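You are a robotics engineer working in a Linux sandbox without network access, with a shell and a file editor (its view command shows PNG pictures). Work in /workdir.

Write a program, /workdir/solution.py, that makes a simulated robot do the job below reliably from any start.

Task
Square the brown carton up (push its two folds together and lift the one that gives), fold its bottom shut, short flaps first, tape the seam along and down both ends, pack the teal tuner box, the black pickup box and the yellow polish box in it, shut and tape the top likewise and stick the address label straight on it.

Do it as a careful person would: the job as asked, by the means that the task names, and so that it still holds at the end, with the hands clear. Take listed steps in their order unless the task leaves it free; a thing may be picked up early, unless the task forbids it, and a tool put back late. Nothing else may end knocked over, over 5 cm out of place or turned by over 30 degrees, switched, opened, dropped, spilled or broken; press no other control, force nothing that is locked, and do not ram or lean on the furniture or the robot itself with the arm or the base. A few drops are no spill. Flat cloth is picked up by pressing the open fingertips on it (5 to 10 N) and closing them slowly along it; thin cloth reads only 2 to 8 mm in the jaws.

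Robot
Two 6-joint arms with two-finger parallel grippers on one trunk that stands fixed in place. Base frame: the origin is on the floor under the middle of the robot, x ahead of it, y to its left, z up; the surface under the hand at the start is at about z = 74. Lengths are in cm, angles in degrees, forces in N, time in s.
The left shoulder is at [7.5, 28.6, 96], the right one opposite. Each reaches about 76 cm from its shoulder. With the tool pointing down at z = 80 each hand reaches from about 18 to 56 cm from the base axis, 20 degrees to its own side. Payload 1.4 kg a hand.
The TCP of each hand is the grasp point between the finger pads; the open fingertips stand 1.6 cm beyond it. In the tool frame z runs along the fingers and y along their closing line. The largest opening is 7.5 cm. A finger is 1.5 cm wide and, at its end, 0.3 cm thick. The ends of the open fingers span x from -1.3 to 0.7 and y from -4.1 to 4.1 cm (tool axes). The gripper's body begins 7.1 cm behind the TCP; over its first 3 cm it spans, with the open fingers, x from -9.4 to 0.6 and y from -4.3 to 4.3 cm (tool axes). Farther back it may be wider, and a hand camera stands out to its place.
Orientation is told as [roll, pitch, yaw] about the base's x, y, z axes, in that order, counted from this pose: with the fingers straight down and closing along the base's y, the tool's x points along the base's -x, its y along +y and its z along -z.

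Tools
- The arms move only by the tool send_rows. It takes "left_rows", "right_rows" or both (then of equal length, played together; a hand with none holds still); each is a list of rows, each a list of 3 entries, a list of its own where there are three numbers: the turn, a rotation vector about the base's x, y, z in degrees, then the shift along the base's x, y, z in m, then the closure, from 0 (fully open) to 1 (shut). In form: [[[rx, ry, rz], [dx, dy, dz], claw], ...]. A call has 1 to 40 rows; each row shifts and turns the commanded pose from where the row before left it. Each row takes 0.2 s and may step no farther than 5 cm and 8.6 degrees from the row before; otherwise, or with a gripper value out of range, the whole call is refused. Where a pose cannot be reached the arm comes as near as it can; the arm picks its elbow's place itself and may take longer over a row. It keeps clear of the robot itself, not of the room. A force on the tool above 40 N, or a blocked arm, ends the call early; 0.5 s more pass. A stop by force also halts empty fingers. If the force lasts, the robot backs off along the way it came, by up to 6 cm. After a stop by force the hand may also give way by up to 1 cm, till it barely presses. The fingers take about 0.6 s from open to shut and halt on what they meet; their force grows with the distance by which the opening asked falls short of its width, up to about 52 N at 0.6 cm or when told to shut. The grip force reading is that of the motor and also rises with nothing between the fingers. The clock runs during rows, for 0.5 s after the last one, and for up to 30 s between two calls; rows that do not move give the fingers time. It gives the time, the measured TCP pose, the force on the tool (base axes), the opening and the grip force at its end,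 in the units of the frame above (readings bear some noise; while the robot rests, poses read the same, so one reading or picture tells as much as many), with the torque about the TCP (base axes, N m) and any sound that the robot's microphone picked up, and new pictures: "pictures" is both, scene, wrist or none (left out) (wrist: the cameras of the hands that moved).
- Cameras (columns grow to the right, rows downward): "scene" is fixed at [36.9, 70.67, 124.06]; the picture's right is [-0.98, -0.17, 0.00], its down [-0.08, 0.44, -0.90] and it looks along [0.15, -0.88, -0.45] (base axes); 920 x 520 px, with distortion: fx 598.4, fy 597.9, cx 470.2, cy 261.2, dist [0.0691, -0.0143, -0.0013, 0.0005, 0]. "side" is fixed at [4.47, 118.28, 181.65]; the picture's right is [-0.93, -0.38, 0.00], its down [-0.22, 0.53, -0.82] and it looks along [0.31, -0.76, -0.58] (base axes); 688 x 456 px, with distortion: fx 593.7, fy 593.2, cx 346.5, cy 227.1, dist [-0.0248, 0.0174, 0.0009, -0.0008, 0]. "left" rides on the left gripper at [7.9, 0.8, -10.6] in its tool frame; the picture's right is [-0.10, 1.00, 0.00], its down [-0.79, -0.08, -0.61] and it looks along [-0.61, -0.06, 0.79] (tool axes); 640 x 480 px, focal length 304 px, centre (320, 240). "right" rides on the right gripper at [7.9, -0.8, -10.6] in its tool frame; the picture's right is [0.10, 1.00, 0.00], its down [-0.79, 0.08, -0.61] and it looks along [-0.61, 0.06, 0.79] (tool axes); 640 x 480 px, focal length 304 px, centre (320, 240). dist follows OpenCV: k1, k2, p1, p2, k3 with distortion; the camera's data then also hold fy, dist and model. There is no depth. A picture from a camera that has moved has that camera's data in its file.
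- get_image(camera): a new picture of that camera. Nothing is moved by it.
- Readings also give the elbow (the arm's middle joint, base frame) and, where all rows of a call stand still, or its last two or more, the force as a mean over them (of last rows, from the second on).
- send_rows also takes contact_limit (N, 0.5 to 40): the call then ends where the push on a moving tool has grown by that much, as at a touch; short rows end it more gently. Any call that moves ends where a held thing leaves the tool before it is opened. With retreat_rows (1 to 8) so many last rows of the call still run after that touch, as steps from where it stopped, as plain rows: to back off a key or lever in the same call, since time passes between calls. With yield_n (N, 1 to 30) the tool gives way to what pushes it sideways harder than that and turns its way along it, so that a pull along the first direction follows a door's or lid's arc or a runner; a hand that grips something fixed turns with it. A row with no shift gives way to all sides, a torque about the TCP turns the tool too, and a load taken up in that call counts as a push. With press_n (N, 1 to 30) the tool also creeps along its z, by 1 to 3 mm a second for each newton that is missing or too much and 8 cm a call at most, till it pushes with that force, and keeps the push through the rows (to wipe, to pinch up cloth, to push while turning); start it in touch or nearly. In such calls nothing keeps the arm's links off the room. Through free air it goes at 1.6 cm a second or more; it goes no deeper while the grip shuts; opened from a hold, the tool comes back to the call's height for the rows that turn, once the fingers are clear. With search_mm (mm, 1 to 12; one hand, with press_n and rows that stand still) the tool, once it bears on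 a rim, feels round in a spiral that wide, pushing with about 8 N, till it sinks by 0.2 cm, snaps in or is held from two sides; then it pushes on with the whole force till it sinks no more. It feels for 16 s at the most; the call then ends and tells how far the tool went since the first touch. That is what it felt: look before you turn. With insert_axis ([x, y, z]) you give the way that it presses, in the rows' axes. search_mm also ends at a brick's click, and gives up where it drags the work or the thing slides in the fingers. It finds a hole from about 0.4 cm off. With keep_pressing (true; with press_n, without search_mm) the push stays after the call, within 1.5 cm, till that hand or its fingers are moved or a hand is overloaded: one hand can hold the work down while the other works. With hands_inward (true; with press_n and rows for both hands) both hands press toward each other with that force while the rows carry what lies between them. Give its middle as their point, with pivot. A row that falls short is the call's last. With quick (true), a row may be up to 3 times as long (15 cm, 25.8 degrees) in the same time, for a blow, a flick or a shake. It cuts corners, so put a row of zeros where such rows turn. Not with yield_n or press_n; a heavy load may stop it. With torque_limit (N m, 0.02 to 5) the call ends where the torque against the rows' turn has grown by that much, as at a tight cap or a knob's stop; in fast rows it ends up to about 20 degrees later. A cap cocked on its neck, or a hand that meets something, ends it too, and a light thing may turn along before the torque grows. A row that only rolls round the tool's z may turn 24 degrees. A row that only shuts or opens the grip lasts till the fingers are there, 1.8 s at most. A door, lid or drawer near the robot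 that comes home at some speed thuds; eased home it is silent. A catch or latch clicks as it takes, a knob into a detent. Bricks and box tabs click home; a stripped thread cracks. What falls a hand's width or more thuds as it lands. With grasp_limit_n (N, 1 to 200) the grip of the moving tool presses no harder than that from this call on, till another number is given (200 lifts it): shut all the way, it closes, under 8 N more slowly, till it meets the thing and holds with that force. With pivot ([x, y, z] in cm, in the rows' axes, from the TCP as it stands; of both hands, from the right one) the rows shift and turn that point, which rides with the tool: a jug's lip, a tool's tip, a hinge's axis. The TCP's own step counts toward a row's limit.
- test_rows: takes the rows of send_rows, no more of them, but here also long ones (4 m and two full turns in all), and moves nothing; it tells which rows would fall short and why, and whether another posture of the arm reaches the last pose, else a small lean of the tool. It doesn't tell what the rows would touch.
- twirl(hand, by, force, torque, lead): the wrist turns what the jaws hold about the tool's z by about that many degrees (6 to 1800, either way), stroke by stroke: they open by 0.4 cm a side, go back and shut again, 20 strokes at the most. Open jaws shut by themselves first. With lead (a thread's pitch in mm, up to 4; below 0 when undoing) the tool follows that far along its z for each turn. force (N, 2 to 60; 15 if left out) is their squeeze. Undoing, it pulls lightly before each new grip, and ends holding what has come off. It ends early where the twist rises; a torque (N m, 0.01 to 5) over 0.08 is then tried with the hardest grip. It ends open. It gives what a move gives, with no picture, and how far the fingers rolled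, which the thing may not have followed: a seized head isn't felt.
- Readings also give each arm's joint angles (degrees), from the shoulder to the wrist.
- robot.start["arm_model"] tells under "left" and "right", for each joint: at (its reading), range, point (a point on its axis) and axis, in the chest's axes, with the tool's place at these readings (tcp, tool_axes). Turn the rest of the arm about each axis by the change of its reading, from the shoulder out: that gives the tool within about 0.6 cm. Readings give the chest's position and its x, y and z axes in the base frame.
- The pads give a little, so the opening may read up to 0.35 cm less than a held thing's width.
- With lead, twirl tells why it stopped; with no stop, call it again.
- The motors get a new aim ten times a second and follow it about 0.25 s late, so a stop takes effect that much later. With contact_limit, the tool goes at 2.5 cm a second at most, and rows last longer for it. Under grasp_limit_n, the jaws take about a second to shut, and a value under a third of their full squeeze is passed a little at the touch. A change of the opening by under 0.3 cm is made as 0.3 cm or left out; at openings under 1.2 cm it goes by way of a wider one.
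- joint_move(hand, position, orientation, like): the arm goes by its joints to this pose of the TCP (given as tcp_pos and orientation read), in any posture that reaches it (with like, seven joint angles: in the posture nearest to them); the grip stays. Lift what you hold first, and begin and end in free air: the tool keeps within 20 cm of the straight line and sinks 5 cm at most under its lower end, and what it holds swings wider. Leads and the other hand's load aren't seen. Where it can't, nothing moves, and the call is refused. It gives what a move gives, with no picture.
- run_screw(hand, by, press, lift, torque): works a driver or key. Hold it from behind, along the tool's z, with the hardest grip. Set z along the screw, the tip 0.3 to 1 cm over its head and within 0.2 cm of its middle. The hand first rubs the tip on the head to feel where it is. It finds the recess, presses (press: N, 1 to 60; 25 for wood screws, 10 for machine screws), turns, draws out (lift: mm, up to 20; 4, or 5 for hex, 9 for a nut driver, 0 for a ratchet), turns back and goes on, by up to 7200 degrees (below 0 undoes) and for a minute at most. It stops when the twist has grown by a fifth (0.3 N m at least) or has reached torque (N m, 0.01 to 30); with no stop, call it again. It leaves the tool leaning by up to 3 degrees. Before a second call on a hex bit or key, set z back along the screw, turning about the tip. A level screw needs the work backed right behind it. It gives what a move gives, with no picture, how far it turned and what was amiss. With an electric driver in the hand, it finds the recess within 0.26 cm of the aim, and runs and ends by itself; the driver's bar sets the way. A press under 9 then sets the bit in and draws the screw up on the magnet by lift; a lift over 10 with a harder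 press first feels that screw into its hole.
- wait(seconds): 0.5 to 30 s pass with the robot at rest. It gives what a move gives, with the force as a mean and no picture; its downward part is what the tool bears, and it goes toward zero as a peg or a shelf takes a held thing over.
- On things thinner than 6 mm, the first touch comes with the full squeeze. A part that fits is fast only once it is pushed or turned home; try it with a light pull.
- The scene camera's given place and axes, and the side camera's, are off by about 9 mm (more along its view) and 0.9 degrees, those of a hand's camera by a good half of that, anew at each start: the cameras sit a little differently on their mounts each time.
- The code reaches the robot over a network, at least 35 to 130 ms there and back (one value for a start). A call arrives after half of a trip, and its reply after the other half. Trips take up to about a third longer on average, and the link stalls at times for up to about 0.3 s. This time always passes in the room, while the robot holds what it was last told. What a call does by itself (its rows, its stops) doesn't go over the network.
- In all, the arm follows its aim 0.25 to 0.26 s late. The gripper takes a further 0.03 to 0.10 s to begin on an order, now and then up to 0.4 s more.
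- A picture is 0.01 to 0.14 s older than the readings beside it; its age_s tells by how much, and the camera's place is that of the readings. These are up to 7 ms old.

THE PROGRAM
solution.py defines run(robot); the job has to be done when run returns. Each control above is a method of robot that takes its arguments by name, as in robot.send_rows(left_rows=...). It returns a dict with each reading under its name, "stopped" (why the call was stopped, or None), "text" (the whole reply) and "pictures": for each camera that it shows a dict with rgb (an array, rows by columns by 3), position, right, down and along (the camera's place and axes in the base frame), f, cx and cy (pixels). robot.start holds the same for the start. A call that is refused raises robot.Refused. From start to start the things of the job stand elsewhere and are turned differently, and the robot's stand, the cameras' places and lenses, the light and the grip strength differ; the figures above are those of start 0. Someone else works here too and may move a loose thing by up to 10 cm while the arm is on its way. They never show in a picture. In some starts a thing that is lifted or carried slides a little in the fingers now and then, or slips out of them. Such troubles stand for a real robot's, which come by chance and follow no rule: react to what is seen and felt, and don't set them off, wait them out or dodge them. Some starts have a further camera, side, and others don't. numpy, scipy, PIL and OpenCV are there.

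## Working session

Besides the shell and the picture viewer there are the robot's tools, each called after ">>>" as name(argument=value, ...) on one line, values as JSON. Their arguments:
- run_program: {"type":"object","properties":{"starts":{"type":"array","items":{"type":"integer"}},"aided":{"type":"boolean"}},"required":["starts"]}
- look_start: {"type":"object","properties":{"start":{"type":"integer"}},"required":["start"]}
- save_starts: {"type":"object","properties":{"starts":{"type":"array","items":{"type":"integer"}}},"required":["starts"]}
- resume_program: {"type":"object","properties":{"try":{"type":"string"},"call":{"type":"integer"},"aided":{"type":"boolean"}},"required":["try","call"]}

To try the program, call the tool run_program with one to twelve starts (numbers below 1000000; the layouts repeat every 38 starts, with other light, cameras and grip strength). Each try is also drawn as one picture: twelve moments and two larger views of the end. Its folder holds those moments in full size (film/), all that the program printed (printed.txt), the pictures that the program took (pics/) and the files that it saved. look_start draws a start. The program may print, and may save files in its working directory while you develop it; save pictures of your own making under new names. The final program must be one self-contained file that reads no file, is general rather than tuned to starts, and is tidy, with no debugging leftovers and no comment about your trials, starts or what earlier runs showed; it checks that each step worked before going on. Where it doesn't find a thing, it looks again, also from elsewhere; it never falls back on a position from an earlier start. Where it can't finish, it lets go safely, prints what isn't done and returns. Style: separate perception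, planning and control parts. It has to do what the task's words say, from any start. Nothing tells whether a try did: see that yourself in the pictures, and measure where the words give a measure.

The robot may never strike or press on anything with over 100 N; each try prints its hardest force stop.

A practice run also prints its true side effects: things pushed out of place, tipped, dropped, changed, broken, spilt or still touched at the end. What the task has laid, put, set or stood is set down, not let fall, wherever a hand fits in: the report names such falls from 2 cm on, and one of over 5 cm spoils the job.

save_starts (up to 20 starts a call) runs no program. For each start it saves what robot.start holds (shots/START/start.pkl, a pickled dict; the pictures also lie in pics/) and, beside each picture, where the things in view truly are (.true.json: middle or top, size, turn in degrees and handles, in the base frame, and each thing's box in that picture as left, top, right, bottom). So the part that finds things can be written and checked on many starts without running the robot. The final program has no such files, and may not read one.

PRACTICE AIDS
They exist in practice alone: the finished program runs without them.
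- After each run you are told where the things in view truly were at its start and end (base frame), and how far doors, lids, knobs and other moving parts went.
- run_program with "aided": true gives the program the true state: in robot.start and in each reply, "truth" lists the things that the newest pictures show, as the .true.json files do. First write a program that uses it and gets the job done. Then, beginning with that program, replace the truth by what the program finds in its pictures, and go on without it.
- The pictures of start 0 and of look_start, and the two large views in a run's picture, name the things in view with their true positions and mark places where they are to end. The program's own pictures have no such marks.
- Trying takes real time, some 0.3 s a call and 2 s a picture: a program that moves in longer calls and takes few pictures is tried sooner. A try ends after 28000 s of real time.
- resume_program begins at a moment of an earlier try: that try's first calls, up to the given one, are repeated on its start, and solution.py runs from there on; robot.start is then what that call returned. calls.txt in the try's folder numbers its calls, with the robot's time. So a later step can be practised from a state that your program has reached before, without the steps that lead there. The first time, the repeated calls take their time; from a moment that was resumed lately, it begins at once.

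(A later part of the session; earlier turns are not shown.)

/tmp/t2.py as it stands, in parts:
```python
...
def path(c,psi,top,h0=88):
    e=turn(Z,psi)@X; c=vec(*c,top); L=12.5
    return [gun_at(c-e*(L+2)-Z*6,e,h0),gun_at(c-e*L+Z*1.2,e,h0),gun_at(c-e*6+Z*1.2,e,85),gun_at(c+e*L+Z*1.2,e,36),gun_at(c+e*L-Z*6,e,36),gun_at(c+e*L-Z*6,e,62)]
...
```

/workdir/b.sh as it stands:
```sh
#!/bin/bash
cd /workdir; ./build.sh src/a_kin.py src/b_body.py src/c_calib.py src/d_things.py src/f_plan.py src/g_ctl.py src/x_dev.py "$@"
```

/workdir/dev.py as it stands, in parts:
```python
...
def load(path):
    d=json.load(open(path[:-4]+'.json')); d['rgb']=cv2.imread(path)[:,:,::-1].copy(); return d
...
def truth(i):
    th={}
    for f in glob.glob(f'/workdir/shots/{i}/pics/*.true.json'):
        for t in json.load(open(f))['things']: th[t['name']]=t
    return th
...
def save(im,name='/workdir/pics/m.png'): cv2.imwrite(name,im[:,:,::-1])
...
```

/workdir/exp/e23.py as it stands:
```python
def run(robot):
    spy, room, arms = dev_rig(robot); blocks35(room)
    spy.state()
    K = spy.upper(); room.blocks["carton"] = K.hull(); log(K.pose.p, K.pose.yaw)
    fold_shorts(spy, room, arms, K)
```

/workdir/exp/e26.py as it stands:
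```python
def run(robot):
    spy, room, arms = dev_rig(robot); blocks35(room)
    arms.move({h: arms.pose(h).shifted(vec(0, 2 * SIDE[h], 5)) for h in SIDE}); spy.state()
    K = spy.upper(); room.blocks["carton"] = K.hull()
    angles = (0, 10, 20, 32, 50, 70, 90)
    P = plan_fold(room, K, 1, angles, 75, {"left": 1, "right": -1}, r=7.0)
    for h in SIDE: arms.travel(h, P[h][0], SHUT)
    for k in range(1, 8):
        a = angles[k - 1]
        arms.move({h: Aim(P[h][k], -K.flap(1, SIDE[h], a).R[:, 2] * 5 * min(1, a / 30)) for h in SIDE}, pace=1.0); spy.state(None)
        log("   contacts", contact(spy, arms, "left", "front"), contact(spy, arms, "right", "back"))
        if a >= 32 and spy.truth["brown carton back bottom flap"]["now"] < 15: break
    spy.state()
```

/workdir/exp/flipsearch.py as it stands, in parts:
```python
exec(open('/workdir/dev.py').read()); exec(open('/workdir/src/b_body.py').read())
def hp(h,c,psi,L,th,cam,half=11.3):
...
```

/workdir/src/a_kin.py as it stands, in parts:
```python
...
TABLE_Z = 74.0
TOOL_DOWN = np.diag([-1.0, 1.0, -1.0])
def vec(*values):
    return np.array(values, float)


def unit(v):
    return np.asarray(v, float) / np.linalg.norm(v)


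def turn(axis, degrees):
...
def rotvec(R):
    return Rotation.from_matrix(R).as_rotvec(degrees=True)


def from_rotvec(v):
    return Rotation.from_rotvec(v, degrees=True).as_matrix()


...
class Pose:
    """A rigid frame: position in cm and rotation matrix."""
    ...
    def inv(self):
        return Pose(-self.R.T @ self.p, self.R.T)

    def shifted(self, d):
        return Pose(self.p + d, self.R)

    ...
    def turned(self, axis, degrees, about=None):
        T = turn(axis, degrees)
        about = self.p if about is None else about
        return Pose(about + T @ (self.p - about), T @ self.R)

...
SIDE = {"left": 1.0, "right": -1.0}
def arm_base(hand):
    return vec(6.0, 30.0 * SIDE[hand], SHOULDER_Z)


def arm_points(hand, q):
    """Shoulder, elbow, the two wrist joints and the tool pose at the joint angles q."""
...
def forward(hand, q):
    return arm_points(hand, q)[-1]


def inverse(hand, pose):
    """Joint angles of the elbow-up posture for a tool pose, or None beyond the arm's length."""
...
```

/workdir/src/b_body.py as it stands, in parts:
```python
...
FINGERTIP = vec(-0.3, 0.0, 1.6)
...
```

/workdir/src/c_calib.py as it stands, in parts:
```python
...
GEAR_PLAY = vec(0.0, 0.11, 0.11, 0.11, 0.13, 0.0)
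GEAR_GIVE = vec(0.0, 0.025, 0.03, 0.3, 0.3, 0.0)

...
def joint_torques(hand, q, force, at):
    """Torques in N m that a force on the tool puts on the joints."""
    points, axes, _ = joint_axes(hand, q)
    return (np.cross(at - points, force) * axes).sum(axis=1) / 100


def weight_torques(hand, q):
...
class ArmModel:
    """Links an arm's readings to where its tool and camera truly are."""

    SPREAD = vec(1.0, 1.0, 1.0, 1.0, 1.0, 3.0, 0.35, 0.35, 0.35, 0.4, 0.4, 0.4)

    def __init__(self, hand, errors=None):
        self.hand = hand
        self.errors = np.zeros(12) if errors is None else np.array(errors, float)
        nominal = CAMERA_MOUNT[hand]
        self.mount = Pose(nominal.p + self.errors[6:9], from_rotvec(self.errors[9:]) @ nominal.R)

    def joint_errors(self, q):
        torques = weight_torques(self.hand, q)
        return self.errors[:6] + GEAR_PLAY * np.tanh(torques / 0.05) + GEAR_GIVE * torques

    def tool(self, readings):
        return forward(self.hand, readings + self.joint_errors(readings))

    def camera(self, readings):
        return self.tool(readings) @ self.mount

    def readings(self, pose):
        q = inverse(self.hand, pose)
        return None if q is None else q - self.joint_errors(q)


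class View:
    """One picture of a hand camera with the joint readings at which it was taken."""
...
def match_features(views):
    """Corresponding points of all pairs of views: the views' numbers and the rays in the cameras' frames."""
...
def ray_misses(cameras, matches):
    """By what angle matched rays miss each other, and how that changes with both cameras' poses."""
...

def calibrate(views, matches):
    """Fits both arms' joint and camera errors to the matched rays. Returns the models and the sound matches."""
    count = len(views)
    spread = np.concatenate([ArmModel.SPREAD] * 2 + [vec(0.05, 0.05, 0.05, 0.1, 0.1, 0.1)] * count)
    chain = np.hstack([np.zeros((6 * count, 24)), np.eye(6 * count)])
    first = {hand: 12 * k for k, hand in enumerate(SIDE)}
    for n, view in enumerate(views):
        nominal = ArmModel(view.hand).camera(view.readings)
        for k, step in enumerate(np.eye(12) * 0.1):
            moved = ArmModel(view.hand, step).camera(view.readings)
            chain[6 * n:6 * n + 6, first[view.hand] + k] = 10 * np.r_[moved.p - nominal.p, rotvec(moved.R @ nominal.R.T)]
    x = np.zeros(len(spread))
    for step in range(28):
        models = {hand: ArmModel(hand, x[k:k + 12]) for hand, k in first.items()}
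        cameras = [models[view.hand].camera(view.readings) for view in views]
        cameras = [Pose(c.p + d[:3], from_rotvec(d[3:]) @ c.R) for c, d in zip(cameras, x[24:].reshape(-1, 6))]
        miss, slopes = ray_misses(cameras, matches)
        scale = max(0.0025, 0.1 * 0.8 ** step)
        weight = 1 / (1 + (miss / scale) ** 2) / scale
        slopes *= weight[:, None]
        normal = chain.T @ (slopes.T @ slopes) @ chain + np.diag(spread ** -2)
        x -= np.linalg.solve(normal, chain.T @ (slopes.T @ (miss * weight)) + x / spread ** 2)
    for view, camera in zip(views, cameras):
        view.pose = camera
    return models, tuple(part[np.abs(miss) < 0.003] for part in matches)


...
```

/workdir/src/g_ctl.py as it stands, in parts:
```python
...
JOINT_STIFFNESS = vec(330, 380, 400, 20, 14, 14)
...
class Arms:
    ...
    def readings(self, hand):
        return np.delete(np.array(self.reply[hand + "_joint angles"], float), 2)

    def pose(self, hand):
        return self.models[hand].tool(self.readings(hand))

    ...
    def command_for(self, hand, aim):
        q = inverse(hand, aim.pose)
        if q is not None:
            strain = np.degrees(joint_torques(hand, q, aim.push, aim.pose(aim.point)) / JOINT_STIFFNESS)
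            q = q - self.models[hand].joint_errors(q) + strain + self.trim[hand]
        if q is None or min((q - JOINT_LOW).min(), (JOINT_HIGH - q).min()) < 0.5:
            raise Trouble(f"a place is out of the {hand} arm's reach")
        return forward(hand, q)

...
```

View /workdir/start0/pics/000_scene.png

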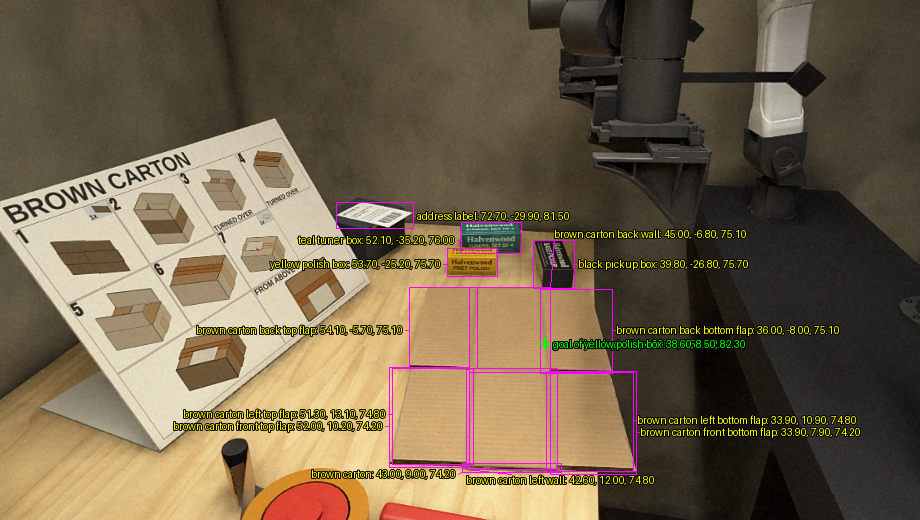

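```bash
cd /workdir; python3 - <<'E'
exec(open('/workdir/dev.py').read())
print(sorted(set(truth(i)['brown carton']['centre'][2] for i in range(38) if 'brown carton' in truth(i))))
s=open('src/c_calib.py').read()
a=s.index('def calibrate(views, matches):')
new='''def table_misses(cameras, matches):
    """By what angles matched rays miss each other on the table top, and how that changes with both cameras' poses."""
    places, axes = np.array([c.p for c in cameras]), np.array([c.R for c in cameras])
    count = len(matches[0])
    miss, length, slopes = np.zeros((count, 2)), np.zeros(count), np.zeros((count, 2, len(cameras), 6))
    for sign, k, rays in ((1, matches[0], matches[2]), (-1, matches[1], matches[3])):
        rays = np.einsum("nij,nj->ni", axes[k], rays)
        depth = (TABLE_Z - places[k, 2]) / rays[:, 2]
        by_shift = np.eye(3)[:2] - rays[:, :2, None] * Z / rays[:, 2, None, None]
        by_turn = np.radians(np.cross(rays[:, None], by_shift)) * depth[:, None, None]
        slopes[np.arange(count), :, k] = sign * np.concatenate([by_shift, by_turn], axis=2)
        miss += sign * (places[k] + rays * depth[:, None])[:, :2]
        length += (depth / rays[:, 2]) ** 2
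    length = np.sqrt(length)
    return (miss / length[:, None]).ravel(), (slopes / length[:, None, None, None]).reshape(2 * count, -1)


def triangulate(cameras, matches):
    """Places of the matched points, and which of them were seen from well apart."""
    i, j, a, b = matches
    places, axes = np.array([c.p for c in cameras]), np.array([c.R for c in cameras])
    a, b = np.einsum("nij,nj->ni", axes[i], a), np.einsum("nij,nj->ni", axes[j], b)
    across = np.cross(a, b)
    size = (across ** 2).sum(axis=1)
    depth = (np.cross(places[j] - places[i], b) * across).sum(axis=1) / (size + 1e-12)
    return places[i] + a * depth[:, None], (size > 0.03) & (depth > 8) & (depth < 70)


def table_matches(cameras, matches):
    """Those matches that lie in the most crowded level plane near the table's height."""
    points, sure = triangulate(cameras, matches)
    sure &= (np.abs(ray_misses(cameras, matches)[0]) < 0.003) & (np.abs(points[:, 2] - TABLE_Z) < 2.5)
    around = np.column_stack([np.ones(len(points)), points[:, :2] - (45, 0)])
    planes = np.array(list(itertools.product(TABLE_Z + np.arange(-1.5, 1.5, 0.1), *[np.arange(-0.03, 0.031, 0.005)] * 2)))
    sample = np.flatnonzero(sure)[::max(1, sure.sum() // 600)]
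    heights = points[sample, 2:] - around[sample] @ planes.T
    plane = planes[(np.exp(-(heights / 0.15) ** 2) - (heights < -0.4)).sum(axis=0).argmax()]
    return tuple(part[sure & (np.abs(points[:, 2] - around @ plane) < 0.25)] for part in matches)


def calibrate(views, matches):
    """Fits both arms' joint and camera errors to the matched rays and the table. Returns the models and sound points."""
    count = len(views)
    spread = np.concatenate([ArmModel.SPREAD] * 2 + [vec(0.05, 0.05, 0.05, 0.1, 0.1, 0.1)] * count)
    chain = np.hstack([np.zeros((6 * count, 24)), np.eye(6 * count)])
    first = {hand: 12 * k for k, hand in enumerate(SIDE)}
    for n, view in enumerate(views):
        nominal = ArmModel(view.hand).camera(view.readings)
        for k, step in enumerate(np.eye(12) * 0.1):
            moved = ArmModel(view.hand, step).camera(view.readings)
            chain[6 * n:6 * n + 6, first[view.hand] + k] = 10 * np.r_[moved.p - nominal.p, rotvec(moved.R @ nominal.R.T)]
    x, on_table = np.zeros(len(spread)), None
    for step in range(34):
        models = {hand: ArmModel(hand, x[k:k + 12]) for hand, k in first.items()}
        cameras = [models[view.hand].camera(view.readings) for view in views]
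        cameras = [Pose(c.p + d[:3], from_rotvec(d[3:]) @ c.R) for c, d in zip(cameras, x[24:].reshape(-1, 6))]
        if step in (24, 29):
            on_table = table_matches(cameras, matches)
        terms = [(*ray_misses(cameras, matches), max(0.0025, 0.1 * 0.8 ** step))]
        if on_table and len(on_table[0]):
            terms.append((*table_misses(cameras, on_table), 0.01 if step < 27 else 0.0025))
        normal, pull = np.diag(spread ** -2), x / spread ** 2
        for miss, slopes, scale in terms:
            weight = 1 / (1 + (miss / scale) ** 2) / scale
            slopes *= weight[:, None]
            normal += chain.T @ (slopes.T @ slopes) @ chain
            pull += chain.T @ (slopes.T @ (miss * weight))
        x -= np.linalg.solve(normal, pull)
    for view, camera in zip(views, cameras):
        view.pose = camera
    points, sure = triangulate(cameras, matches)
    return models, points[sure & (np.abs(terms[0][0]) < 0.003)]
'''
open('src/c_calib.py','w').write(s[:a]+new)
E
cat > /tmp/cal.py <<'E'
exec(open('/workdir/dev.py').read())
import time
for st in (35,12):
  D0=pickle.load(open(f'/workdir/runs/030_start{st}/calib.pkl','rb'))
  for D in (D0[0:8]+D0[36:44],D0[8:16]+D0[44:52],D0[16:24]+D0[52:60],D0[0:20]+D0[36:56]):
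    t0=time.time()
    views=[View(d['hand'],d['pic'],np.array(d['q']) if len(d['q'])==6 else np.delete(d['q'],2),ArmModel(d['hand'])) for d in D]
    m=match_features(views); models,P=calibrate(views,m)
    print(st,len(D),round(time.time()-t0),{h:models[h].errors.round(2).tolist() for h in SIDE})
    dev=np.array([np.r_[v.pose.p-models[v.hand].camera(v.readings).p, rotvec(v.pose.R@models[v.hand].camera(v.readings).R.T)] for v in views]); print('  perview mean',dev.mean(0),'sd',dev.std(0))
    T=truth(st); c=T['brown carton']; C=Pose(c['centre'],turn(Z,c['yaw'])); L=C.inv()(P)
    on=(L[:,0]>-10)&(L[:,0]<26)&(abs(L[:,1])<12); off=~((L[:,0]>-12)&(L[:,0]<28)&(abs(L[:,1])<14))&(P[:,2]<75.5)&(P[:,2]>72)
    out=[f'table {off.sum()} {np.percentile(P[off,2],[25,50,75])}']
    for n in ('teal tuner box','black pickup box','yellow polish box','address label'):
        t=T[n]; L=Pose(t['centre'],turn(Z,t['yaw'])).inv()(P); s=np.array(t['size'])/2
        k=(abs(L[:,0])<s[0]-.5)&(abs(L[:,1])<s[1]-.5)&(abs(L[:,2]-s[2])<1.5)
        if k.sum(): out.append(f'{n[:5]} {k.sum()} {np.median(L[k,2])-s[2]:.2f}')
    print('  ',' | '.join(out))
    print('   tips',[models[h].tool(inverse(h,Pose((45,0,80),TOOL_DOWN)))(FINGERTIP) for h in SIDE])
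E
python3 /tmp/cal.py
```

```text
[74.2]
35 16 2 {'left': [1.29, 0.61, -1.08, -0.35, -0.21, 0.24, -0.4, -0.13, -0.22, 0.42, 0.04, 0.02], 'right': [-0.47, 0.31, 0.06, 1.14, 1.14, -4.54, 0.01, 0.26, 0.08, 0.19, 0.08, -0.15]}
  perview mean [ 0.    0.    0.    0.   -0.01 -0.  ] sd [0.02 0.01 0.02 0.04 0.06 0.06]
   table 114 [73.63 74.02 74.71] | teal  7 -0.47 | black 48 -0.21 | yello 5 -1.20 | addre 1 -0.77
   tips [array([44.77, -1.05, 77.82]), array([45.08, -1.44, 77.71])]
35 16 2 {'left': [1.17, 0.31, -0.81, -0.64, -0.25, 0.24, -0.42, -0.15, -0.26, 0.29, 0.22, 0.03], 'right': [-0.5, 0.33, -0.13, 1.22, 1.26, -4.73, 0.04, 0.29, -0.0, 0.07, 0.0, -0.17]}
  perview mean [ 0.    0.    0.    0.   -0.01  0.  ] sd [0.03 0.02 0.02 0.04 0.04 0.07]
   table 139 [73.75 74.07 75.  ] | teal  14 0.08 | black 76 0.19 | yello 17 -0.16 | addre 2 -0.77
   tips [array([44.91, -1.05, 77.95]), array([45.15, -1.49, 77.76])]
35 16 1 {'left': [0.96, 0.49, -1.47, -0.17, -0.2, 0.07, -0.23, -0.12, -0.33, 0.43, 0.08, 0.03], 'right': [-0.38, 0.11, -0.41, 1.53, 1.38, -4.6, -0.08, 0.24, -0.01, 0.06, 0.35, -0.15]}
  perview mean [ 0.   -0.    0.    0.   -0.01  0.  ] sd [0.02 0.03 0.03 0.06 0.06 0.08]
   table 109 [73.81 73.95 74.53] | teal  12 -0.23 | black 28 -0.00 | yello 13 -0.63 | addre 2 0.26
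   tips [array([45.05, -0.89, 78.08]), array([45.16, -1.4 , 78.06])]
35 40 6 {'left': [1.2, 0.47, -0.88, -0.69, -0.19, 0.25, -0.33, -0.11, -0.34, 0.33, 0.05, 0.02], 'right': [-0.47, 0.27, -0.27, 1.38, 1.24, -4.64, 0.05, 0.26, 0.01, 0.15, 0.12, -0.16]}
  perview mean [ 0.   -0.    0.    0.   -0.02  0.  ] sd [0.03 0.03 0.04 0.08 0.08 0.11]
   table 807 [73.69 74.06 74.85] | teal  103 -0.18 | black 393 -0.00 | yello 48 -0.28 | addre 6 -0.72
   tips [array([44.91, -1.05, 77.84]), array([45.13, -1.45, 77.87])]
12 16 2 {'left': [0.63, 0.07, -0.24, 0.91, 0.84, -0.65, -0.37, 0.31, -0.08, 0.31, -0.16, -0.08], 'right': [0.27, -0.04, -0.27, 1.33, 0.46, -2.19, -0.13, 0.18, -0.46, 0.75, 0.33, -0.09]}
  perview mean [-0.   -0.    0.    0.   -0.02  0.  ] sd [0.02 0.03 0.02 0.07 0.05 0.08]
   table 186 [73.77 74.   74.46] | black 32 -0.13 | addre 1 0.02
   tips [array([44.71,  0.16, 77.99]), array([44.72, -0.5 , 78.13])]
12 16 2 {'left': [0.47, -0.22, -0.2, 0.92, 1.07, -0.51, -0.34, 0.35, -0.01, 0.22, 0.04, -0.1], 'right': [0.2, 0.3, -0.97, 1.66, 0.32, -2.47, 0.01, 0.15, -0.55, 0.62, 0.26, -0.09]}
  perview mean [ 0.    0.    0.    0.   -0.01  0.  ] sd [0.02 0.02 0.02 0.06 0.05 0.08]
   table 383 [73.82 74.02 74.26] | black 28 0.15 | yello 3 0.07
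   tips [array([44.89,  0.28, 78.21]), array([44.76, -0.5 , 78.15])]
12 16 2 {'left': [0.26, 0.1, -0.8, 1.3, 0.84, -0.65, -0.16, 0.28, -0.15, 0.22, 0.03, -0.07], 'right': [0.43, -0.07, -0.57, 1.6, 0.55, -2.22, -0.18, 0.08, -0.6, 0.59, 0.41, -0.06]}
  perview mean [ 0.   -0.    0.   -0.   -0.02 -0.  ] sd [0.02 0.03 0.02 0.07 0.08 0.1 ]
   table 230 [73.78 74.05 74.42] | teal  1 0.10 | black 11 0.44
   tips [array([44.94,  0.39, 78.2 ]), array([44.66, -0.41, 78.29])]
12 40 9 {'left': [0.57, 0.09, -0.47, 0.94, 0.95, -0.55, -0.33, 0.35, -0.12, 0.24, -0.05, -0.09], 'right': [0.18, 0.07, -0.66, 1.55, 0.45, -2.31, -0.09, 0.14, -0.58, 0.69, 0.38, -0.08]}
  perview mean [-0.   -0.    0.   -0.   -0.03  0.  ] sd [0.03 0.04 0.03 0.1  0.07 0.13]
   table 1764 [73.84 74.02 74.33] | teal  1 0.85 | black 255 0.26 | yello 12 0.07 | addre 1 -0.06
   tips [array([44.82,  0.18, 78.06]), array([44.78, -0.55, 78.21])]
```

```bash
cd /workdir; cat > /tmp/cal2.py <<'E'
exec(open('/workdir/dev.py').read())
import time
src=open('/workdir/src/c_calib.py').read()
src=src.replace("0.4, 0.4, 0.4)\n","0.4, 0.4, 0.4, 0.05,0.05,0.5,0.5, 0.2,0.2,0.2,0.2)\n").replace("np.zeros(12)","np.zeros(20)").replace("self.errors[9:]","self.errors[9:12]")
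src=src.replace("GEAR_PLAY * np.tanh(torques / 0.05) + GEAR_GIVE * torques","(GEAR_PLAY+np.r_[0,self.errors[16:20],0]) * np.tanh(torques / 0.05) + (GEAR_GIVE+np.r_[0,self.errors[12:16],0]) * torques")
src=src.replace("6 * count, 24","6 * count, 40").replace("12 * k for","20 * k for").replace("np.eye(12)","np.eye(20)").replace("k:k + 12","k:k + 20").replace("x[24:]","x[40:]")
exec(src)
for st in (35,12):
    D=pickle.load(open(f'/workdir/runs/030_start{st}/calib.pkl','rb'))
    D=D[0:30]+D[36:66]
    t0=time.time()
    views=[View(d['hand'],d['pic'],np.array(d['q']) if len(d['q'])==6 else np.delete(d['q'],2),ArmModel(d['hand'])) for d in D]
    m=match_features(views); print(len(m[0])); m=tuple(p[::2] for p in m); models,P=calibrate(views,m)
    print(st,len(D),round(time.time()-t0))
    for h in SIDE: print(models[h].errors.round(3).tolist())
    dev=np.array([np.r_[v.pose.p-models[v.hand].camera(v.readings).p, rotvec(v.pose.R@models[v.hand].camera(v.readings).R.T)] for v in views]); print('  perview mean',dev.mean(0),'sd',dev.std(0))
    T=truth(st); c=T['brown carton']; C=Pose(c['centre'],turn(Z,c['yaw'])); L=C.inv()(P)
    off=~((L[:,0]>-12)&(L[:,0]<28)&(abs(L[:,1])<14))&(P[:,2]<75.5)&(P[:,2]>72)
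    print(np.histogram(P[off,2],np.arange(73,75.6,.2))[0])
    out=[]
    for n in ('teal tuner box','black pickup box','yellow polish box','address label'):
        t=T[n]; L=Pose(t['centre'],turn(Z,t['yaw'])).inv()(P); s=np.array(t['size'])/2
        k=(abs(L[:,0])<s[0]-.5)&(abs(L[:,1])<s[1]-.5)&(abs(L[:,2]-s[2])<1.5)
        if k.sum(): out.append(f'{n[:5]} {k.sum()} {np.median(L[k,2])-s[2]:.2f}')
    print('  ',' | '.join(out))
    print('   tips',[models[h].tool(inverse(h,Pose((45,0,80),TOOL_DOWN)))(FINGERTIP) for h in SIDE])
    pickle.dump([(v.hand,v.rgb,v.pose.p,v.pose.R,v.readings) for v in views],open(f'/tmp/views{st}.pkl','wb'))
    if st==35:
        im=np.full((900,900,3),255,np.uint8)
        for p in P[off]: cv2.circle(im,(int(450-p[1]*8),int(900-(p[0]-10)*8)),2,[int(x) for x in cv2.applyColorMap(np.uint8([[np.clip((p[2]-73)*100,0,255)]]),cv2.COLORMAP_JET)[0,0,::-1]],-1)
        save(im)
E
python3 /tmp/cal2.py
```

```text
40314
35 60 13
[1.08, 0.257, -0.655, -0.677, -0.282, 0.172, -0.357, -0.114, -0.439, 0.336, 0.08, 0.023, 0.016, -0.025, -0.212, -0.513, 0.01, -0.026, 0.02, -0.016]
[-0.39, 0.216, -0.252, 1.344, 1.32, -4.676, 0.033, 0.239, -0.022, 0.118, 0.1, -0.151, 0.004, -0.008, -0.129, -0.206, 0.009, -0.01, 0.095, -0.065]
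  perview mean [-0.    0.    0.    0.   -0.01  0.  ] sd [0.03 0.04 0.03 0.08 0.06 0.1 ]
[ 29  39  85 111 169 144  92  46  33  32  45  86]
   teal  82 -0.12 | black 353 0.06 | yello 131 -0.15 | addre 17 -0.41
   tips [array([44.93, -0.98, 77.81]), array([45.16, -1.37, 77.87])]
51719
12 60 14
[0.468, -0.127, -0.364, 0.891, 0.87, -0.59, -0.341, 0.318, -0.154, 0.184, 0.011, -0.085, 0.017, 0.004, -0.097, -0.818, -0.005, -0.015, 0.031, -0.005]
[0.222, 0.172, -0.623, 1.618, 0.464, -2.339, -0.117, 0.127, -0.619, 0.675, 0.401, -0.075, -0.004, -0.029, 0.017, -0.013, 0.007, -0.025, 0.006, -0.029]
  perview mean [ 0.    0.    0.   -0.   -0.02  0.  ] sd [0.03 0.04 0.03 0.09 0.07 0.13]
[ 30  44  94 215 545 492 231 110  69  71 100 109]
   teal  4 0.24 | black 176 0.26 | yello 26 0.15 | addre 4 0.12
   tips [array([44.84,  0.23, 78.02]), array([44.77, -0.51, 78.22])]
```

View /workdir/pics/m.png

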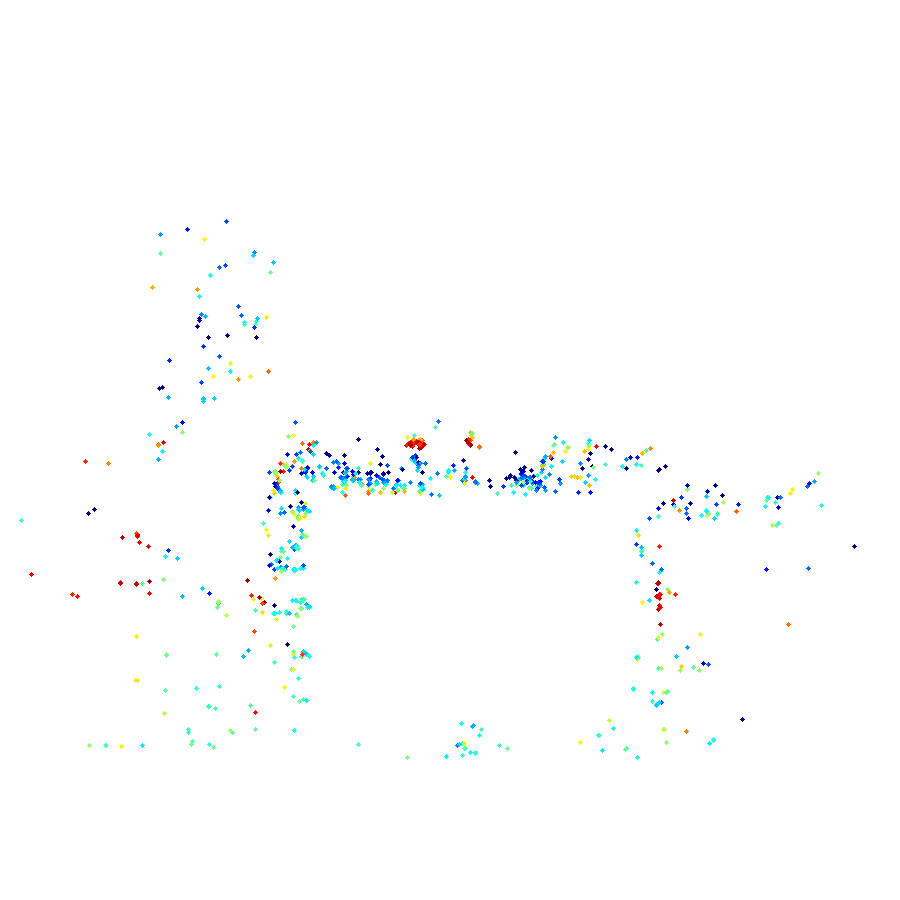

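```bash
cd /workdir; cat > /tmp/cal3.py <<'E'
exec(open('/workdir/dev.py').read())
import time
def study(st):
    fn=f'/tmp/m{st}.pkl'
    D=pickle.load(open(f'/workdir/runs/030_start{st}/calib.pkl','rb'))
    views=[View(d['hand'],d['pic'],np.array(d['q']) if len(d['q'])==6 else np.delete(d['q'],2),ArmModel(d['hand'])) for d in D]
    print('f',set((v.hand,v.f,tuple(v.centre)) for v in views), [k for k in D[0]['pic'] if k!='rgb'])
    if not os.path.exists(fn):
        m=match_features(views); models,P=calibrate(views,tuple(p[::3] for p in m)); cams=[v.pose for v in views]
        good=np.abs(ray_misses(cams,m)[0])<0.005; m=tuple(p[good] for p in m)
        P,sure=triangulate(cams,m); T=truth(st); c=T['brown carton']; L=Pose(c['centre'],turn(Z,c['yaw'])).inv()(P)
        gy=T['red tape gun']['centre'][1]
        tab=sure&~((L[:,0]>-12)&(L[:,0]<28)&(abs(L[:,1])<14))&(abs(P[:,2]-74)<.9)&(P[:,1]<gy+9)
        pickle.dump((tuple(p[::3] for p in m),tuple(p[tab] for p in m),{h:models[h].errors for h in SIDE}),open(fn,'wb'))
    m,tab,e0=pickle.load(open(fn,'rb'))
    isL=np.array([v.hand=='left' for v in views])
    names=['e']*12+['f','k1','cx','cy','pitch','roll','bx','by','bz','g2','g3','g4','g5','l1','l2','l3']
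    sp=np.r_[ArmModel.SPREAD,.02,.03,.02,.02,1,1,.5,.5,.5,.05,.05,.5,.5,.3,.3,.3]
    tq=[weight_torques(v.hand,v.readings) for v in views]
    def fix(m,x):
        out=[m[0],m[1]]
        for k,r in ((m[0],m[2]),(m[1],m[3])):
            p=np.where(isL[k][:,None],x[0,12:16],x[1,12:16]); u=r[:,:2]/r[:,2:]
            u=u*(1+p[:,:1]+p[:,1:2]*(u**2).sum(1,keepdims=True))+p[:,2:4]
            u=np.c_[u,np.ones(len(u))]; out.append(u/np.linalg.norm(u,axis=1,keepdims=True))
        return tuple(out)
    def cams(x):
        ms={h:ArmModel(h,x[k,:12]) for k,h in enumerate(SIDE)}; out=[]
        for v,t in zip(views,tq):
            p=x[int(v.hand=='right')]
            q=v.readings+p[:6]+GEAR_PLAY*np.tanh(t/.05)+(GEAR_GIVE+np.r_[0,p[21:25],0])*t
            s,e,w,c,T=arm_points(v.hand,q); T=T.shifted(unit(e-s)*p[25]+unit(w-e)*p[26]+unit(c-w)*p[27])
            b=arm_base(v.hand); C=(T@ms[v.hand].mount).turned(Y,p[16],b).turned(X,p[17],b).shifted(p[18:21]); out.append(C)
        return out
    def miss(c,m):
        i,j,a,b=m; pl,ax=np.array([k.p for k in c]),np.array([k.R for k in c])
        return pl[i],pl[j],np.einsum("nij,nj->ni",ax[i],a),np.einsum("nij,nj->ni",ax[j],b)
    def res(x):
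        c=cams(x); pi,pj,a,b=miss(c,fix(m,x)); base=pj-pi
        r1=(base*np.cross(a,b)).sum(1)/np.sqrt((np.cross(base,a)**2+np.cross(b,base)**2).sum(1)+1e-9)
        pi,pj,a,b=miss(c,fix(tab,x)); da=(74-pi[:,2])/a[:,2]; db=(74-pj[:,2])/b[:,2]
        r2=((pi+a*da[:,None]-pj-b*db[:,None])[:,:2]/np.hypot(da/a[:,2],db/b[:,2])[:,None]).ravel()
        return r1,r2
    for free in ([],['f'],['f','k1','cx','cy'],['pitch','roll'],['g2','g3','g4','g5'],['l1','l2','l3','bx','by','bz'],names[12:]):
        idx=[k for k,n in enumerate(names) if n=='e' or n in free]
        x=np.zeros((2,len(names))); x[0,:12]=e0['left']; x[1,:12]=e0['right']
        for it in range(4):
            r=np.concatenate(res(x)); J=[]
            for h in (0,1):
                for k in idx:
                    y=x.copy(); y[h,k]+=sp[k]*.01; J.append((np.concatenate(res(y))-r)/.01)
            J=np.array(J).T; w=1/np.sqrt(1+(r/.003)**2)/.003/4; J*=w[:,None]
            d=np.linalg.solve(J.T@J+np.eye(J.shape[1]),J.T@(r*w)+(x[:,idx]/sp[idx]).ravel())
            x[:,idx]-=d.reshape(2,-1)*sp[idx]
        r1,r2=res(x); P,_=triangulate(cams(x),fix(tab,x)); A=np.c_[np.ones(len(P)),P[:,:2]-(45,0)]; ok=abs(P[:,2]-74)<.6
        print(st,free if len(free)<8 else 'all',f'{np.median(abs(r1))*304:.3f} {np.median(abs(r2))*304:.3f}',np.linalg.lstsq(A[ok],P[ok,2],rcond=None)[0].round(3).tolist(),x[:,idx[12:]].round(3).tolist())
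study(int(sys.argv[1]))
E
python3 /tmp/cal3.py 35 > /tmp/o35 2>&1 & python3 /tmp/cal3.py 12 >/tmp/o12 2>&1; wait; cat /tmp/o35 /tmp/o12
```

```text
f {('right', 303.5, (np.float64(319.5), np.float64(239.5))), ('left', 303.5, (np.float64(319.5), np.float64(239.5)))} ['position', 'right', 'down', 'along', 'f', 'cx', 'cy', 'age_s']
35 [] 0.502 0.594 [73.994, -0.005, 0.0] [[], []]
35 ['f'] 0.492 0.585 [73.997, -0.005, -0.0] [[-0.001], [-0.007]]
35 ['f', 'k1', 'cx', 'cy'] 0.492 0.587 [73.995, -0.005, -0.0] [[-0.001, 0.003, -0.001, 0.002], [-0.007, -0.001, -0.001, -0.001]]
35 ['pitch', 'roll'] 0.439 0.484 [73.984, 0.0, -0.0] [[-0.863, -0.078], [-1.105, -0.288]]
35 ['g2', 'g3', 'g4', 'g5'] 0.484 0.539 [74.014, -0.005, 0.0] [[0.028, -0.002, -0.236, -0.413], [0.017, -0.002, -0.113, -0.51]]
35 ['l1', 'l2', 'l3', 'bx', 'by', 'bz'] 0.448 0.541 [74.055, -0.008, 0.001] [[-0.214, -0.072, 0.789, -0.029, -0.074, -0.0], [0.214, 0.072, 0.595, -0.098, 0.005, -0.109]]
35 all 0.424 0.471 [74.001, -0.001, 0.001] [[-0.001, 0.001, -0.0, 0.001, -0.643, 0.085, -0.201, -0.124, 0.232, 0.015, -0.004, -0.053, -0.081, -0.006, 0.054, 0.018], [-0.002, 0.0, 0.001, 0.001, -0.897, -0.273, 0.2, 0.123, 0.136, 0.004, 0.008, -0.061, -0.115, -0.048, 0.121, -0.07]]
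f {('right', 303.5, (np.float64(319.5), np.float64(239.5))), ('left', 303.5, (np.float64(319.5), np.float64(239.5)))} ['position', 'right', 'down', 'along', 'f', 'cx', 'cy', 'age_s']
12 [] 0.478 0.426 [74.103, -0.008, -0.0] [[], []]
12 ['f'] 0.476 0.422 [74.101, -0.007, -0.0] [[0.001], [-0.004]]
12 ['f', 'k1', 'cx', 'cy'] 0.475 0.421 [74.104, -0.008, -0.0] [[0.001, 0.0, -0.0, 0.003], [-0.003, -0.001, -0.0, 0.0]]
12 ['pitch', 'roll'] 0.456 0.395 [74.043, -0.002, -0.001] [[-0.809, 0.034], [-0.389, -0.291]]
12 ['g2', 'g3', 'g4', 'g5'] 0.478 0.410 [74.106, -0.007, -0.0] [[0.024, 0.017, -0.147, -0.46], [0.014, 0.001, 0.044, 0.06]]
12 ['l1', 'l2', 'l3', 'bx', 'by', 'bz'] 0.460 0.413 [74.141, -0.008, -0.0] [[-0.031, -0.017, 0.457, 0.156, -0.111, -0.028], [0.031, 0.016, 0.401, -0.155, 0.065, -0.065]]
12 all 0.437 0.391 [74.033, -0.001, -0.001] [[-0.001, -0.0, -0.0, 0.002, -0.886, 0.181, -0.033, -0.074, -0.097, 0.009, 0.004, 0.066, -0.078, 0.181, -0.003, 0.111], [0.0, 0.001, 0.0, 0.002, -0.534, -0.245, 0.033, 0.078, 0.014, -0.006, 0.018, 0.01, 0.076, -0.091, 0.153, -0.081]]
```

```bash
cd /workdir; python3 - <<'E'
s=open('src/c_calib.py').read()
s=s.replace('''    SPREAD = vec(1.0, 1.0, 1.0, 1.0, 1.0, 3.0, 0.35, 0.35, 0.35, 0.4, 0.4, 0.4)
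''','''    SPREAD = vec(1.0, 1.0, 1.0, 1.0, 1.0, 3.0, 0.35, 0.35, 0.35, 0.4, 0.4, 0.4, 0.4, 0.8)
''')
s=s.replace('np.zeros(12) if','np.zeros(14) if').replace('''from_rotvec(self.errors[9:]) @ nominal.R)
''','''from_rotvec(self.errors[9:12]) @ nominal.R)
        self.lean = Pose().turned(X, self.errors[12], arm_base(hand)).turned(Y, self.errors[13], arm_base(hand))
''')
s=s.replace("return forward(self.hand, readings + self.joint_errors(readings))","return self.lean @ forward(self.hand, readings + self.joint_errors(readings))")
s=s.replace("q = inverse(self.hand, pose)\n","q = inverse(self.hand, self.lean.inv() @ pose)\n")
s=s.replace("6 * count, 24","6 * count, 28").replace("12 * k for","14 * k for").replace("np.eye(12)","np.eye(14)").replace("k:k + 12","k:k + 14").replace("x[24:]","x[28:]")
s=s.replace("GEAR_GIVE = vec(0.0, 0.025, 0.03, 0.3, 0.3, 0.0)","GEAR_GIVE = vec(0.0, 0.03, 0.03, 0.28, 0.22, 0.0)")
open('src/c_calib.py','w').write(s)
s=open('src/g_ctl.py').read()
s=s.replace('''        q = inverse(hand, aim.pose)
        if q is not None:
            strain = np.degrees(joint_torques(hand, q, aim.push, aim.pose(aim.point)) / JOINT_STIFFNESS)
            q = q - self.models[hand].joint_errors(q) + strain + self.trim[hand]
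''','''        q = self.models[hand].readings(aim.pose)
        if q is not None:
            q = q + self.trim[hand] + np.degrees(joint_torques(hand, q, aim.push, forward(hand, q)(aim.point)) / JOINT_STIFFNESS)
''')
open('src/g_ctl.py','w').write(s)
E
sed -i 's/D0\[0:20\]+D0\[36:56\]/D0[0:30]+D0[36:66]/' /tmp/cal.py; python3 /tmp/cal.py | grep -v perview
```

```text
35 16 2 {'left': [1.26, 0.56, -0.63, -0.93, -0.32, 0.25, -0.38, -0.11, -0.13, 0.42, 0.09, 0.02, 0.13, -0.83], 'right': [-0.48, 0.51, 0.24, 0.81, 1.04, -4.44, 0.07, 0.28, 0.15, 0.2, 0.08, -0.16, -0.24, -0.99]}
   table 106 [73.95 74.2  74.84] | teal  9 -0.16 | black 49 -0.11 | yello 8 -0.94 | addre 1 -0.33
   tips [array([45.07, -1.06, 78.1 ]), array([45.38, -1.5 , 77.96])]
35 16 2 {'left': [1.07, 0.29, -0.23, -1.29, -0.27, 0.26, -0.36, -0.11, -0.18, 0.34, 0.24, 0.02, 0.0, -0.68], 'right': [-0.3, 0.76, 0.19, 0.73, 1.18, -4.51, 0.01, 0.28, 0.09, 0.08, 0.17, -0.16, -0.24, -1.18]}
   table 113 [73.93 74.08 74.62] | teal  17 0.16 | black 78 0.24 | yello 23 0.01 | addre 2 -0.35
   tips [array([45.2 , -1.  , 78.12]), array([45.35, -1.44, 77.89])]
35 16 2 {'left': [1.07, 0.35, -0.65, -0.91, -0.38, 0.27, -0.17, -0.12, -0.18, 0.38, 0.07, 0.02, 0.08, -0.7], 'right': [-0.47, 0.22, 0.35, 1.0, 0.97, -4.57, -0.01, 0.17, 0.18, -0.03, 0.15, -0.13, -0.52, -1.11]}
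   table 109 [73.86 74.05 74.52] | teal  12 -0.05 | black 28 -0.03 | yello 17 -0.65 | addre 1 0.35
   tips [array([45.18, -1.01, 78.23]), array([45.36, -1.6 , 78.12])]
35 60 15 {'left': [1.13, 0.67, -0.4, -1.34, -0.39, 0.25, -0.31, -0.08, -0.2, 0.37, 0.11, 0.01, -0.06, -0.95], 'right': [-0.48, 0.64, 0.02, 1.0, 1.12, -4.56, 0.05, 0.21, 0.12, 0.08, 0.16, -0.14, -0.4, -1.23]}
   table 1868 [73.87 74.08 74.5 ] | teal  185 0.07 | black 724 0.12 | yello 352 -0.00 | addre 43 -0.04
   tips [array([45.22, -1.08, 78.09]), array([45.44, -1.6 , 78.03])]
12 16 2 {'left': [0.54, 0.4, 0.27, 0.23, 0.62, -0.58, -0.37, 0.31, 0.04, 0.24, -0.04, -0.08, 0.16, -0.94], 'right': [0.19, 0.1, -0.07, 0.87, 0.33, -2.2, -0.06, 0.14, -0.36, 0.7, 0.39, -0.08, -0.22, -0.57]}
   table 179 [73.82 74.04 74.35] | black 32 -0.09 | addre 1 0.10
   tips [array([44.98,  0.24, 78.  ]), array([44.95, -0.56, 78.14])]
12 16 2 {'left': [0.41, 0.2, 0.14, 0.54, 0.87, -0.46, -0.32, 0.36, 0.02, 0.26, 0.07, -0.1, 0.05, -0.8], 'right': [0.28, 0.22, -0.61, 1.25, 0.3, -2.34, -0.0, 0.13, -0.48, 0.6, 0.33, -0.08, -0.14, -0.31]}
   table 382 [73.84 74.02 74.26] | black 27 0.04 | yello 3 0.08
   tips [array([45.03,  0.36, 78.17]), array([44.84, -0.45, 78.14])]
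12 16 2 {'left': [0.42, 0.14, 0.18, 0.37, 0.71, -0.48, -0.09, 0.32, 0.14, 0.22, 0.02, -0.08, 0.13, -1.04], 'right': [0.23, -0.28, 0.5, 0.59, 0.22, -2.24, -0.09, 0.03, -0.39, 0.53, 0.33, -0.05, -0.43, -0.84]}
   table 231 [73.9  74.08 74.46] | teal  1 -1.32 | black 11 0.17
   tips [array([45.14,  0.29, 78.33]), array([45.  , -0.57, 78.29])]
12 60 15 {'left': [0.52, 0.5, 0.04, 0.37, 0.71, -0.5, -0.35, 0.35, 0.0, 0.25, 0.07, -0.1, 0.05, -0.98], 'right': [0.12, 0.06, -0.27, 1.07, 0.31, -2.25, -0.09, 0.11, -0.53, 0.63, 0.44, -0.07, -0.31, -0.49]}
   table 4528 [73.87 74.04 74.34] | teal  19 0.05 | black 349 0.14 | yello 51 0.12 | addre 11 0.27
   tips [array([45.01,  0.23, 78.08]), array([44.97, -0.63, 78.16])]
```

```bash
cd /workdir; python3 - <<'E'
import re
C35='CAL35 = {"left": [1.13, 0.67, -0.4, -1.34, -0.39, 0.25, -0.31, -0.08, -0.2, 0.37, 0.11, 0.01, -0.06, -0.95], "right": [-0.48, 0.64, 0.02, 1.0, 1.12, -4.56, 0.05, 0.21, 0.12, 0.08, 0.16, -0.14, -0.4, -1.23]}'
C12='CAL12 = {"left": [0.52, 0.5, 0.04, 0.37, 0.71, -0.5, -0.35, 0.35, 0.0, 0.25, 0.07, -0.1, 0.05, -0.98], "right": [0.12, 0.06, -0.27, 1.07, 0.31, -2.25, -0.09, 0.11, -0.53, 0.63, 0.44, -0.07, -0.31, -0.49]}'
for f in ('dev.py','src/x_dev.py'):
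    s=open(f).read(); s=re.sub(r'CAL35 = .*',C35,s); s=re.sub(r'CAL12 = .*',C12,s); open(f,'w').write(s)
E
sed -i 's/JOINT_STIFFNESS = .*/JOINT_STIFFNESS = vec(330, 380, 400, 18, 11.5, 11.5)/' src/g_ctl.py
./b.sh exp/lib1.py exp/lib2.py exp/lib3.py exp/e23.py; python3 mock.py runs/037_start35; grep -v '^#' /tmp/mock/log.txt | cut -c1-170| head -30
```

```text
mock ok; robot time 21 cpu 4
   carton [37.2, 7.0, 87.1] -140.0 90 wall 86.0 B [0.0, 0.1, 0.2, 0.0] T [1.2, -0.0, 0.2, 0.1]
[42.01  0.4  87.1 ] 40.0
L 0 margin 29.0 3.98
L 0 margin 32.57 -0.0
L 25 margin 34.97 2.19
L 50 margin 36.92 3.34
L 72 margin 36.85 2.86
L 92 margin 36.0 2.26
right 0 [30.08 -7.27 98.3 ] [ 49. -13. -46.] margin 33.46 ease 3.63
right 0 [31.99 -5.66 98.3 ] [ 49. -13. -46.] margin 36.89 ease 3.53
right 25 [34.09 -3.9  97.44] [ 49. -13. -46.] margin 39.58 ease 3.59
right 50 [35.42 -2.78 95.65] [ 49. -13. -46.] margin 39.49 ease 3.52
right 76 [35.93 -2.36 93.45] [ 63.  -3. -62.] margin 22.83 ease 2.92
right 103 [35.66 -2.58 91.26] [ 44.  -8. -63.] margin 19.45 ease 2.31
   carton [37.2, 7.0, 87.1] -140.0 90 wall 86.0 B [0.0, 0.1, 0.2, 0.0] T [1.2, -0.0, 0.2, 0.1]
   contacts [1.8 6.5 0. ] [-0.8  6.9  0.2]
   carton [37.2, 7.0, 87.1] -140.0 90 wall 86.0 B [0.0, 0.1, 0.2, 0.0] T [1.2, -0.0, 0.2, 0.1]
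   contacts None [-2.7  5.1 -1.9]
   carton [37.2, 7.0, 87.1] -140.0 90 wall 86.0 B [0.0, 0.1, 0.2, 0.0] T [1.2, -0.0, 0.2, 0.1]
   contacts None None
   carton [37.2, 7.0, 87.1] -140.0 90 wall 86.0 B [0.0, 0.1, 0.2, 0.0] T [1.2, -0.0, 0.2, 0.1]
   contacts None None
   carton [37.2, 7.0, 87.1] -140.0 90 wall 86.0 B [0.0, 0.1, 0.2, 0.0] T [1.2, -0.0, 0.2, 0.1]
   contacts None None
   carton [37.2, 7.0, 87.1] -140.0 90 wall 86.0 B [0.0, 0.1, 0.2, 0.0] T [1.2, -0.0, 0.2, 0.1]
   carton [37.2, 7.0, 87.1] -140.0 90 wall 86.0 B [0.0, 0.1, 0.2, 0.0] T [1.2, -0.0, 0.2, 0.1]
   carton [37.2, 7.0, 87.1] -140.0 90 wall 86.0 B [0.0, 0.1, 0.2, 0.0] T [1.2, -0.0, 0.2, 0.1]
   carton [37.2, 7.0, 87.1] -140.0 90 wall 86.0 B [0.0, 0.1, 0.2, 0.0] T [1.2, -0.0, 0.2, 0.1]
L tips in K [[3.7, 3.84, 4.09], [-3.8, 3.83, 4.11]]
```

>>> resume_program(try="runs/037_start35", call=76, aided=true)

```text
start 35: the program ran to its end; ended at 117 s after 19 calls; force stops 0; side effects: post carton left bottom is still touched; picture: runs/045_start35/film.png
truly, at the start (base frame, cm): brown carton middle [46.5, 5.5, 74.2], turned -90.0 degrees; teal tuner box middle [42.6, -37.8, 76.0], turned 83.0 degrees; brown carton inside top [42.0, 5.5, 82.3], turned -90.0 degrees; black pickup box middle [34.5, -32.0, 75.7], turned -90.0 degrees; yellow polish box middle [48.4, -27.3, 75.7], turned 3.0 degrees; address label middle [63.5, -33.0, 81.5], turned -90.0 degrees; brown carton front bottom flap middle [37.4, 5.5, 74.2], turned to 0.0 degrees (shut 90.0, open 0.0); brown carton left bottom flap middle [37.8, 8.5, 74.8], turned to 0.0 degrees (shut 90.0, open 0.0); brown carton back bottom flap middle [37.4, -10.5, 75.1], turned to 0.0 degrees (shut 90.0, open 0.0);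 brown carton left wall middle [46.5, 8.5, 74.8], turned to 2.0 degrees (shut 90.0, open 0.0); brown carton back wall middle [46.5, -10.5, 75.1], turned to 178.0 degrees (shut 90.0, open 0.0); brown carton back top flap middle [55.6, -10.5, 75.1], turned to 0.0 degrees (shut 90.0, open 0.0); brown carton left top flap middle [55.2, 8.5, 74.8], turned to 0.0 degrees (shut 90.0, open 0.0); brown carton front top flap middle [55.6, 5.5, 74.2], turned to 0.0 degrees (shut 90.0, open 0.0); red tape gun middle [48.9, 27.2, 76.9], turned 5.0 degrees; label feeder middle [66.1, -33.0, 77.7], turned -90.0 degrees
truly, at the end (base frame, cm): brown carton middle [34.9, -3.0, 87.1], turned -65.0 degrees; teal tuner box middle [42.6, -37.8, 76.0], turned 83.0 degrees; brown carton inside top [42.3, 0.4, 91.6], turned -65.0 degrees; black pickup box middle [34.5, -32.0, 75.7], turned -90.0 degrees; yellow polish box middle [48.5, -28.6, 75.7], turned -1.0 degrees; address label middle [63.5, -33.0, 81.5], turned -90.0 degrees; brown carton left bottom flap middle [37.9, 4.1, 95.9], turned to 5.5 degrees (shut 90.0, open 0.0); brown carton front bottom flap middle [34.8, -3.1, 96.3], turned to -2.2 degrees (shut 90.0, open 0.0); brown carton left wall middle [38.0, 4.4, 87.1], turned to 44.8 degrees (shut 90.0, open 0.0); brown carton back bottom flap middle [50.3, -8.4, 96.3], turned to -1.1 degrees (shut 90.0, open 0.0); brown carton back wall middle [50.2, -8.4, 87.1], turned to 135.2 degrees (shut 90.0, open 0.0); brown carton left top flap middle [38.0, 4.5, 78.4], turned to -0.3 degrees (shut 90.0, open 0.0); brown carton front top flap middle [35.0, -3.0, 78.0], turned to 1.2 degrees (shut 90.0, open 0.0); brown carton right bottom flap middle [47.1, -15.8, 95.9], turned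 to 1.2 degrees (shut 90.0, open 0.0); brown carton right wall middle [47.1, -15.9, 87.1], turned to 44.8 degrees (shut 90.0, open 0.0); brown carton back top flap middle [50.1, -8.5, 78.0], turned to 2.6 degrees (shut 90.0, open 0.0)
truly, parts that move: brown carton front bottom flap turns from 90 (shut) to 0 (open) degrees: 0 at the start, -7.5 to 0.2 on the way, -2.2 at the end; brown carton left bottom flap turns from 90 (shut) to 0 (open) degrees: 0 at the start, 0 to 13.1 on the way, 5.5 at the end; brown carton back bottom flap turns from 90 (shut) to 0 (open) degrees: 0 at the start, -1.1 to 0 on the way, -1.1 at the end; brown carton left wall turns from 90 (shut) to 0 (open) degrees: 2 at the start, 2 to 86 on the way, 44.8 at the end; brown carton back wall turns from 90 (shut) to 0 (open) degrees: 178 at the start, 94 to 178 on the way, 135.2 at the end; brown carton back top flap turns from 90 (shut) to 0 (open) degrees: 0 at the start, 0 to 2.6 on the way, 2.6 at the end; brown carton left top flap turns from 90 (shut) to 0 (open) degrees: 0 at the start, -0.3 to 1.2 on the way, -0.3 at the end; brown carton front top flap turns from 90 (shut) to 0 (open) degrees: 0 at the start, -0.5 to 3 on the way, 1.2 at the end
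```

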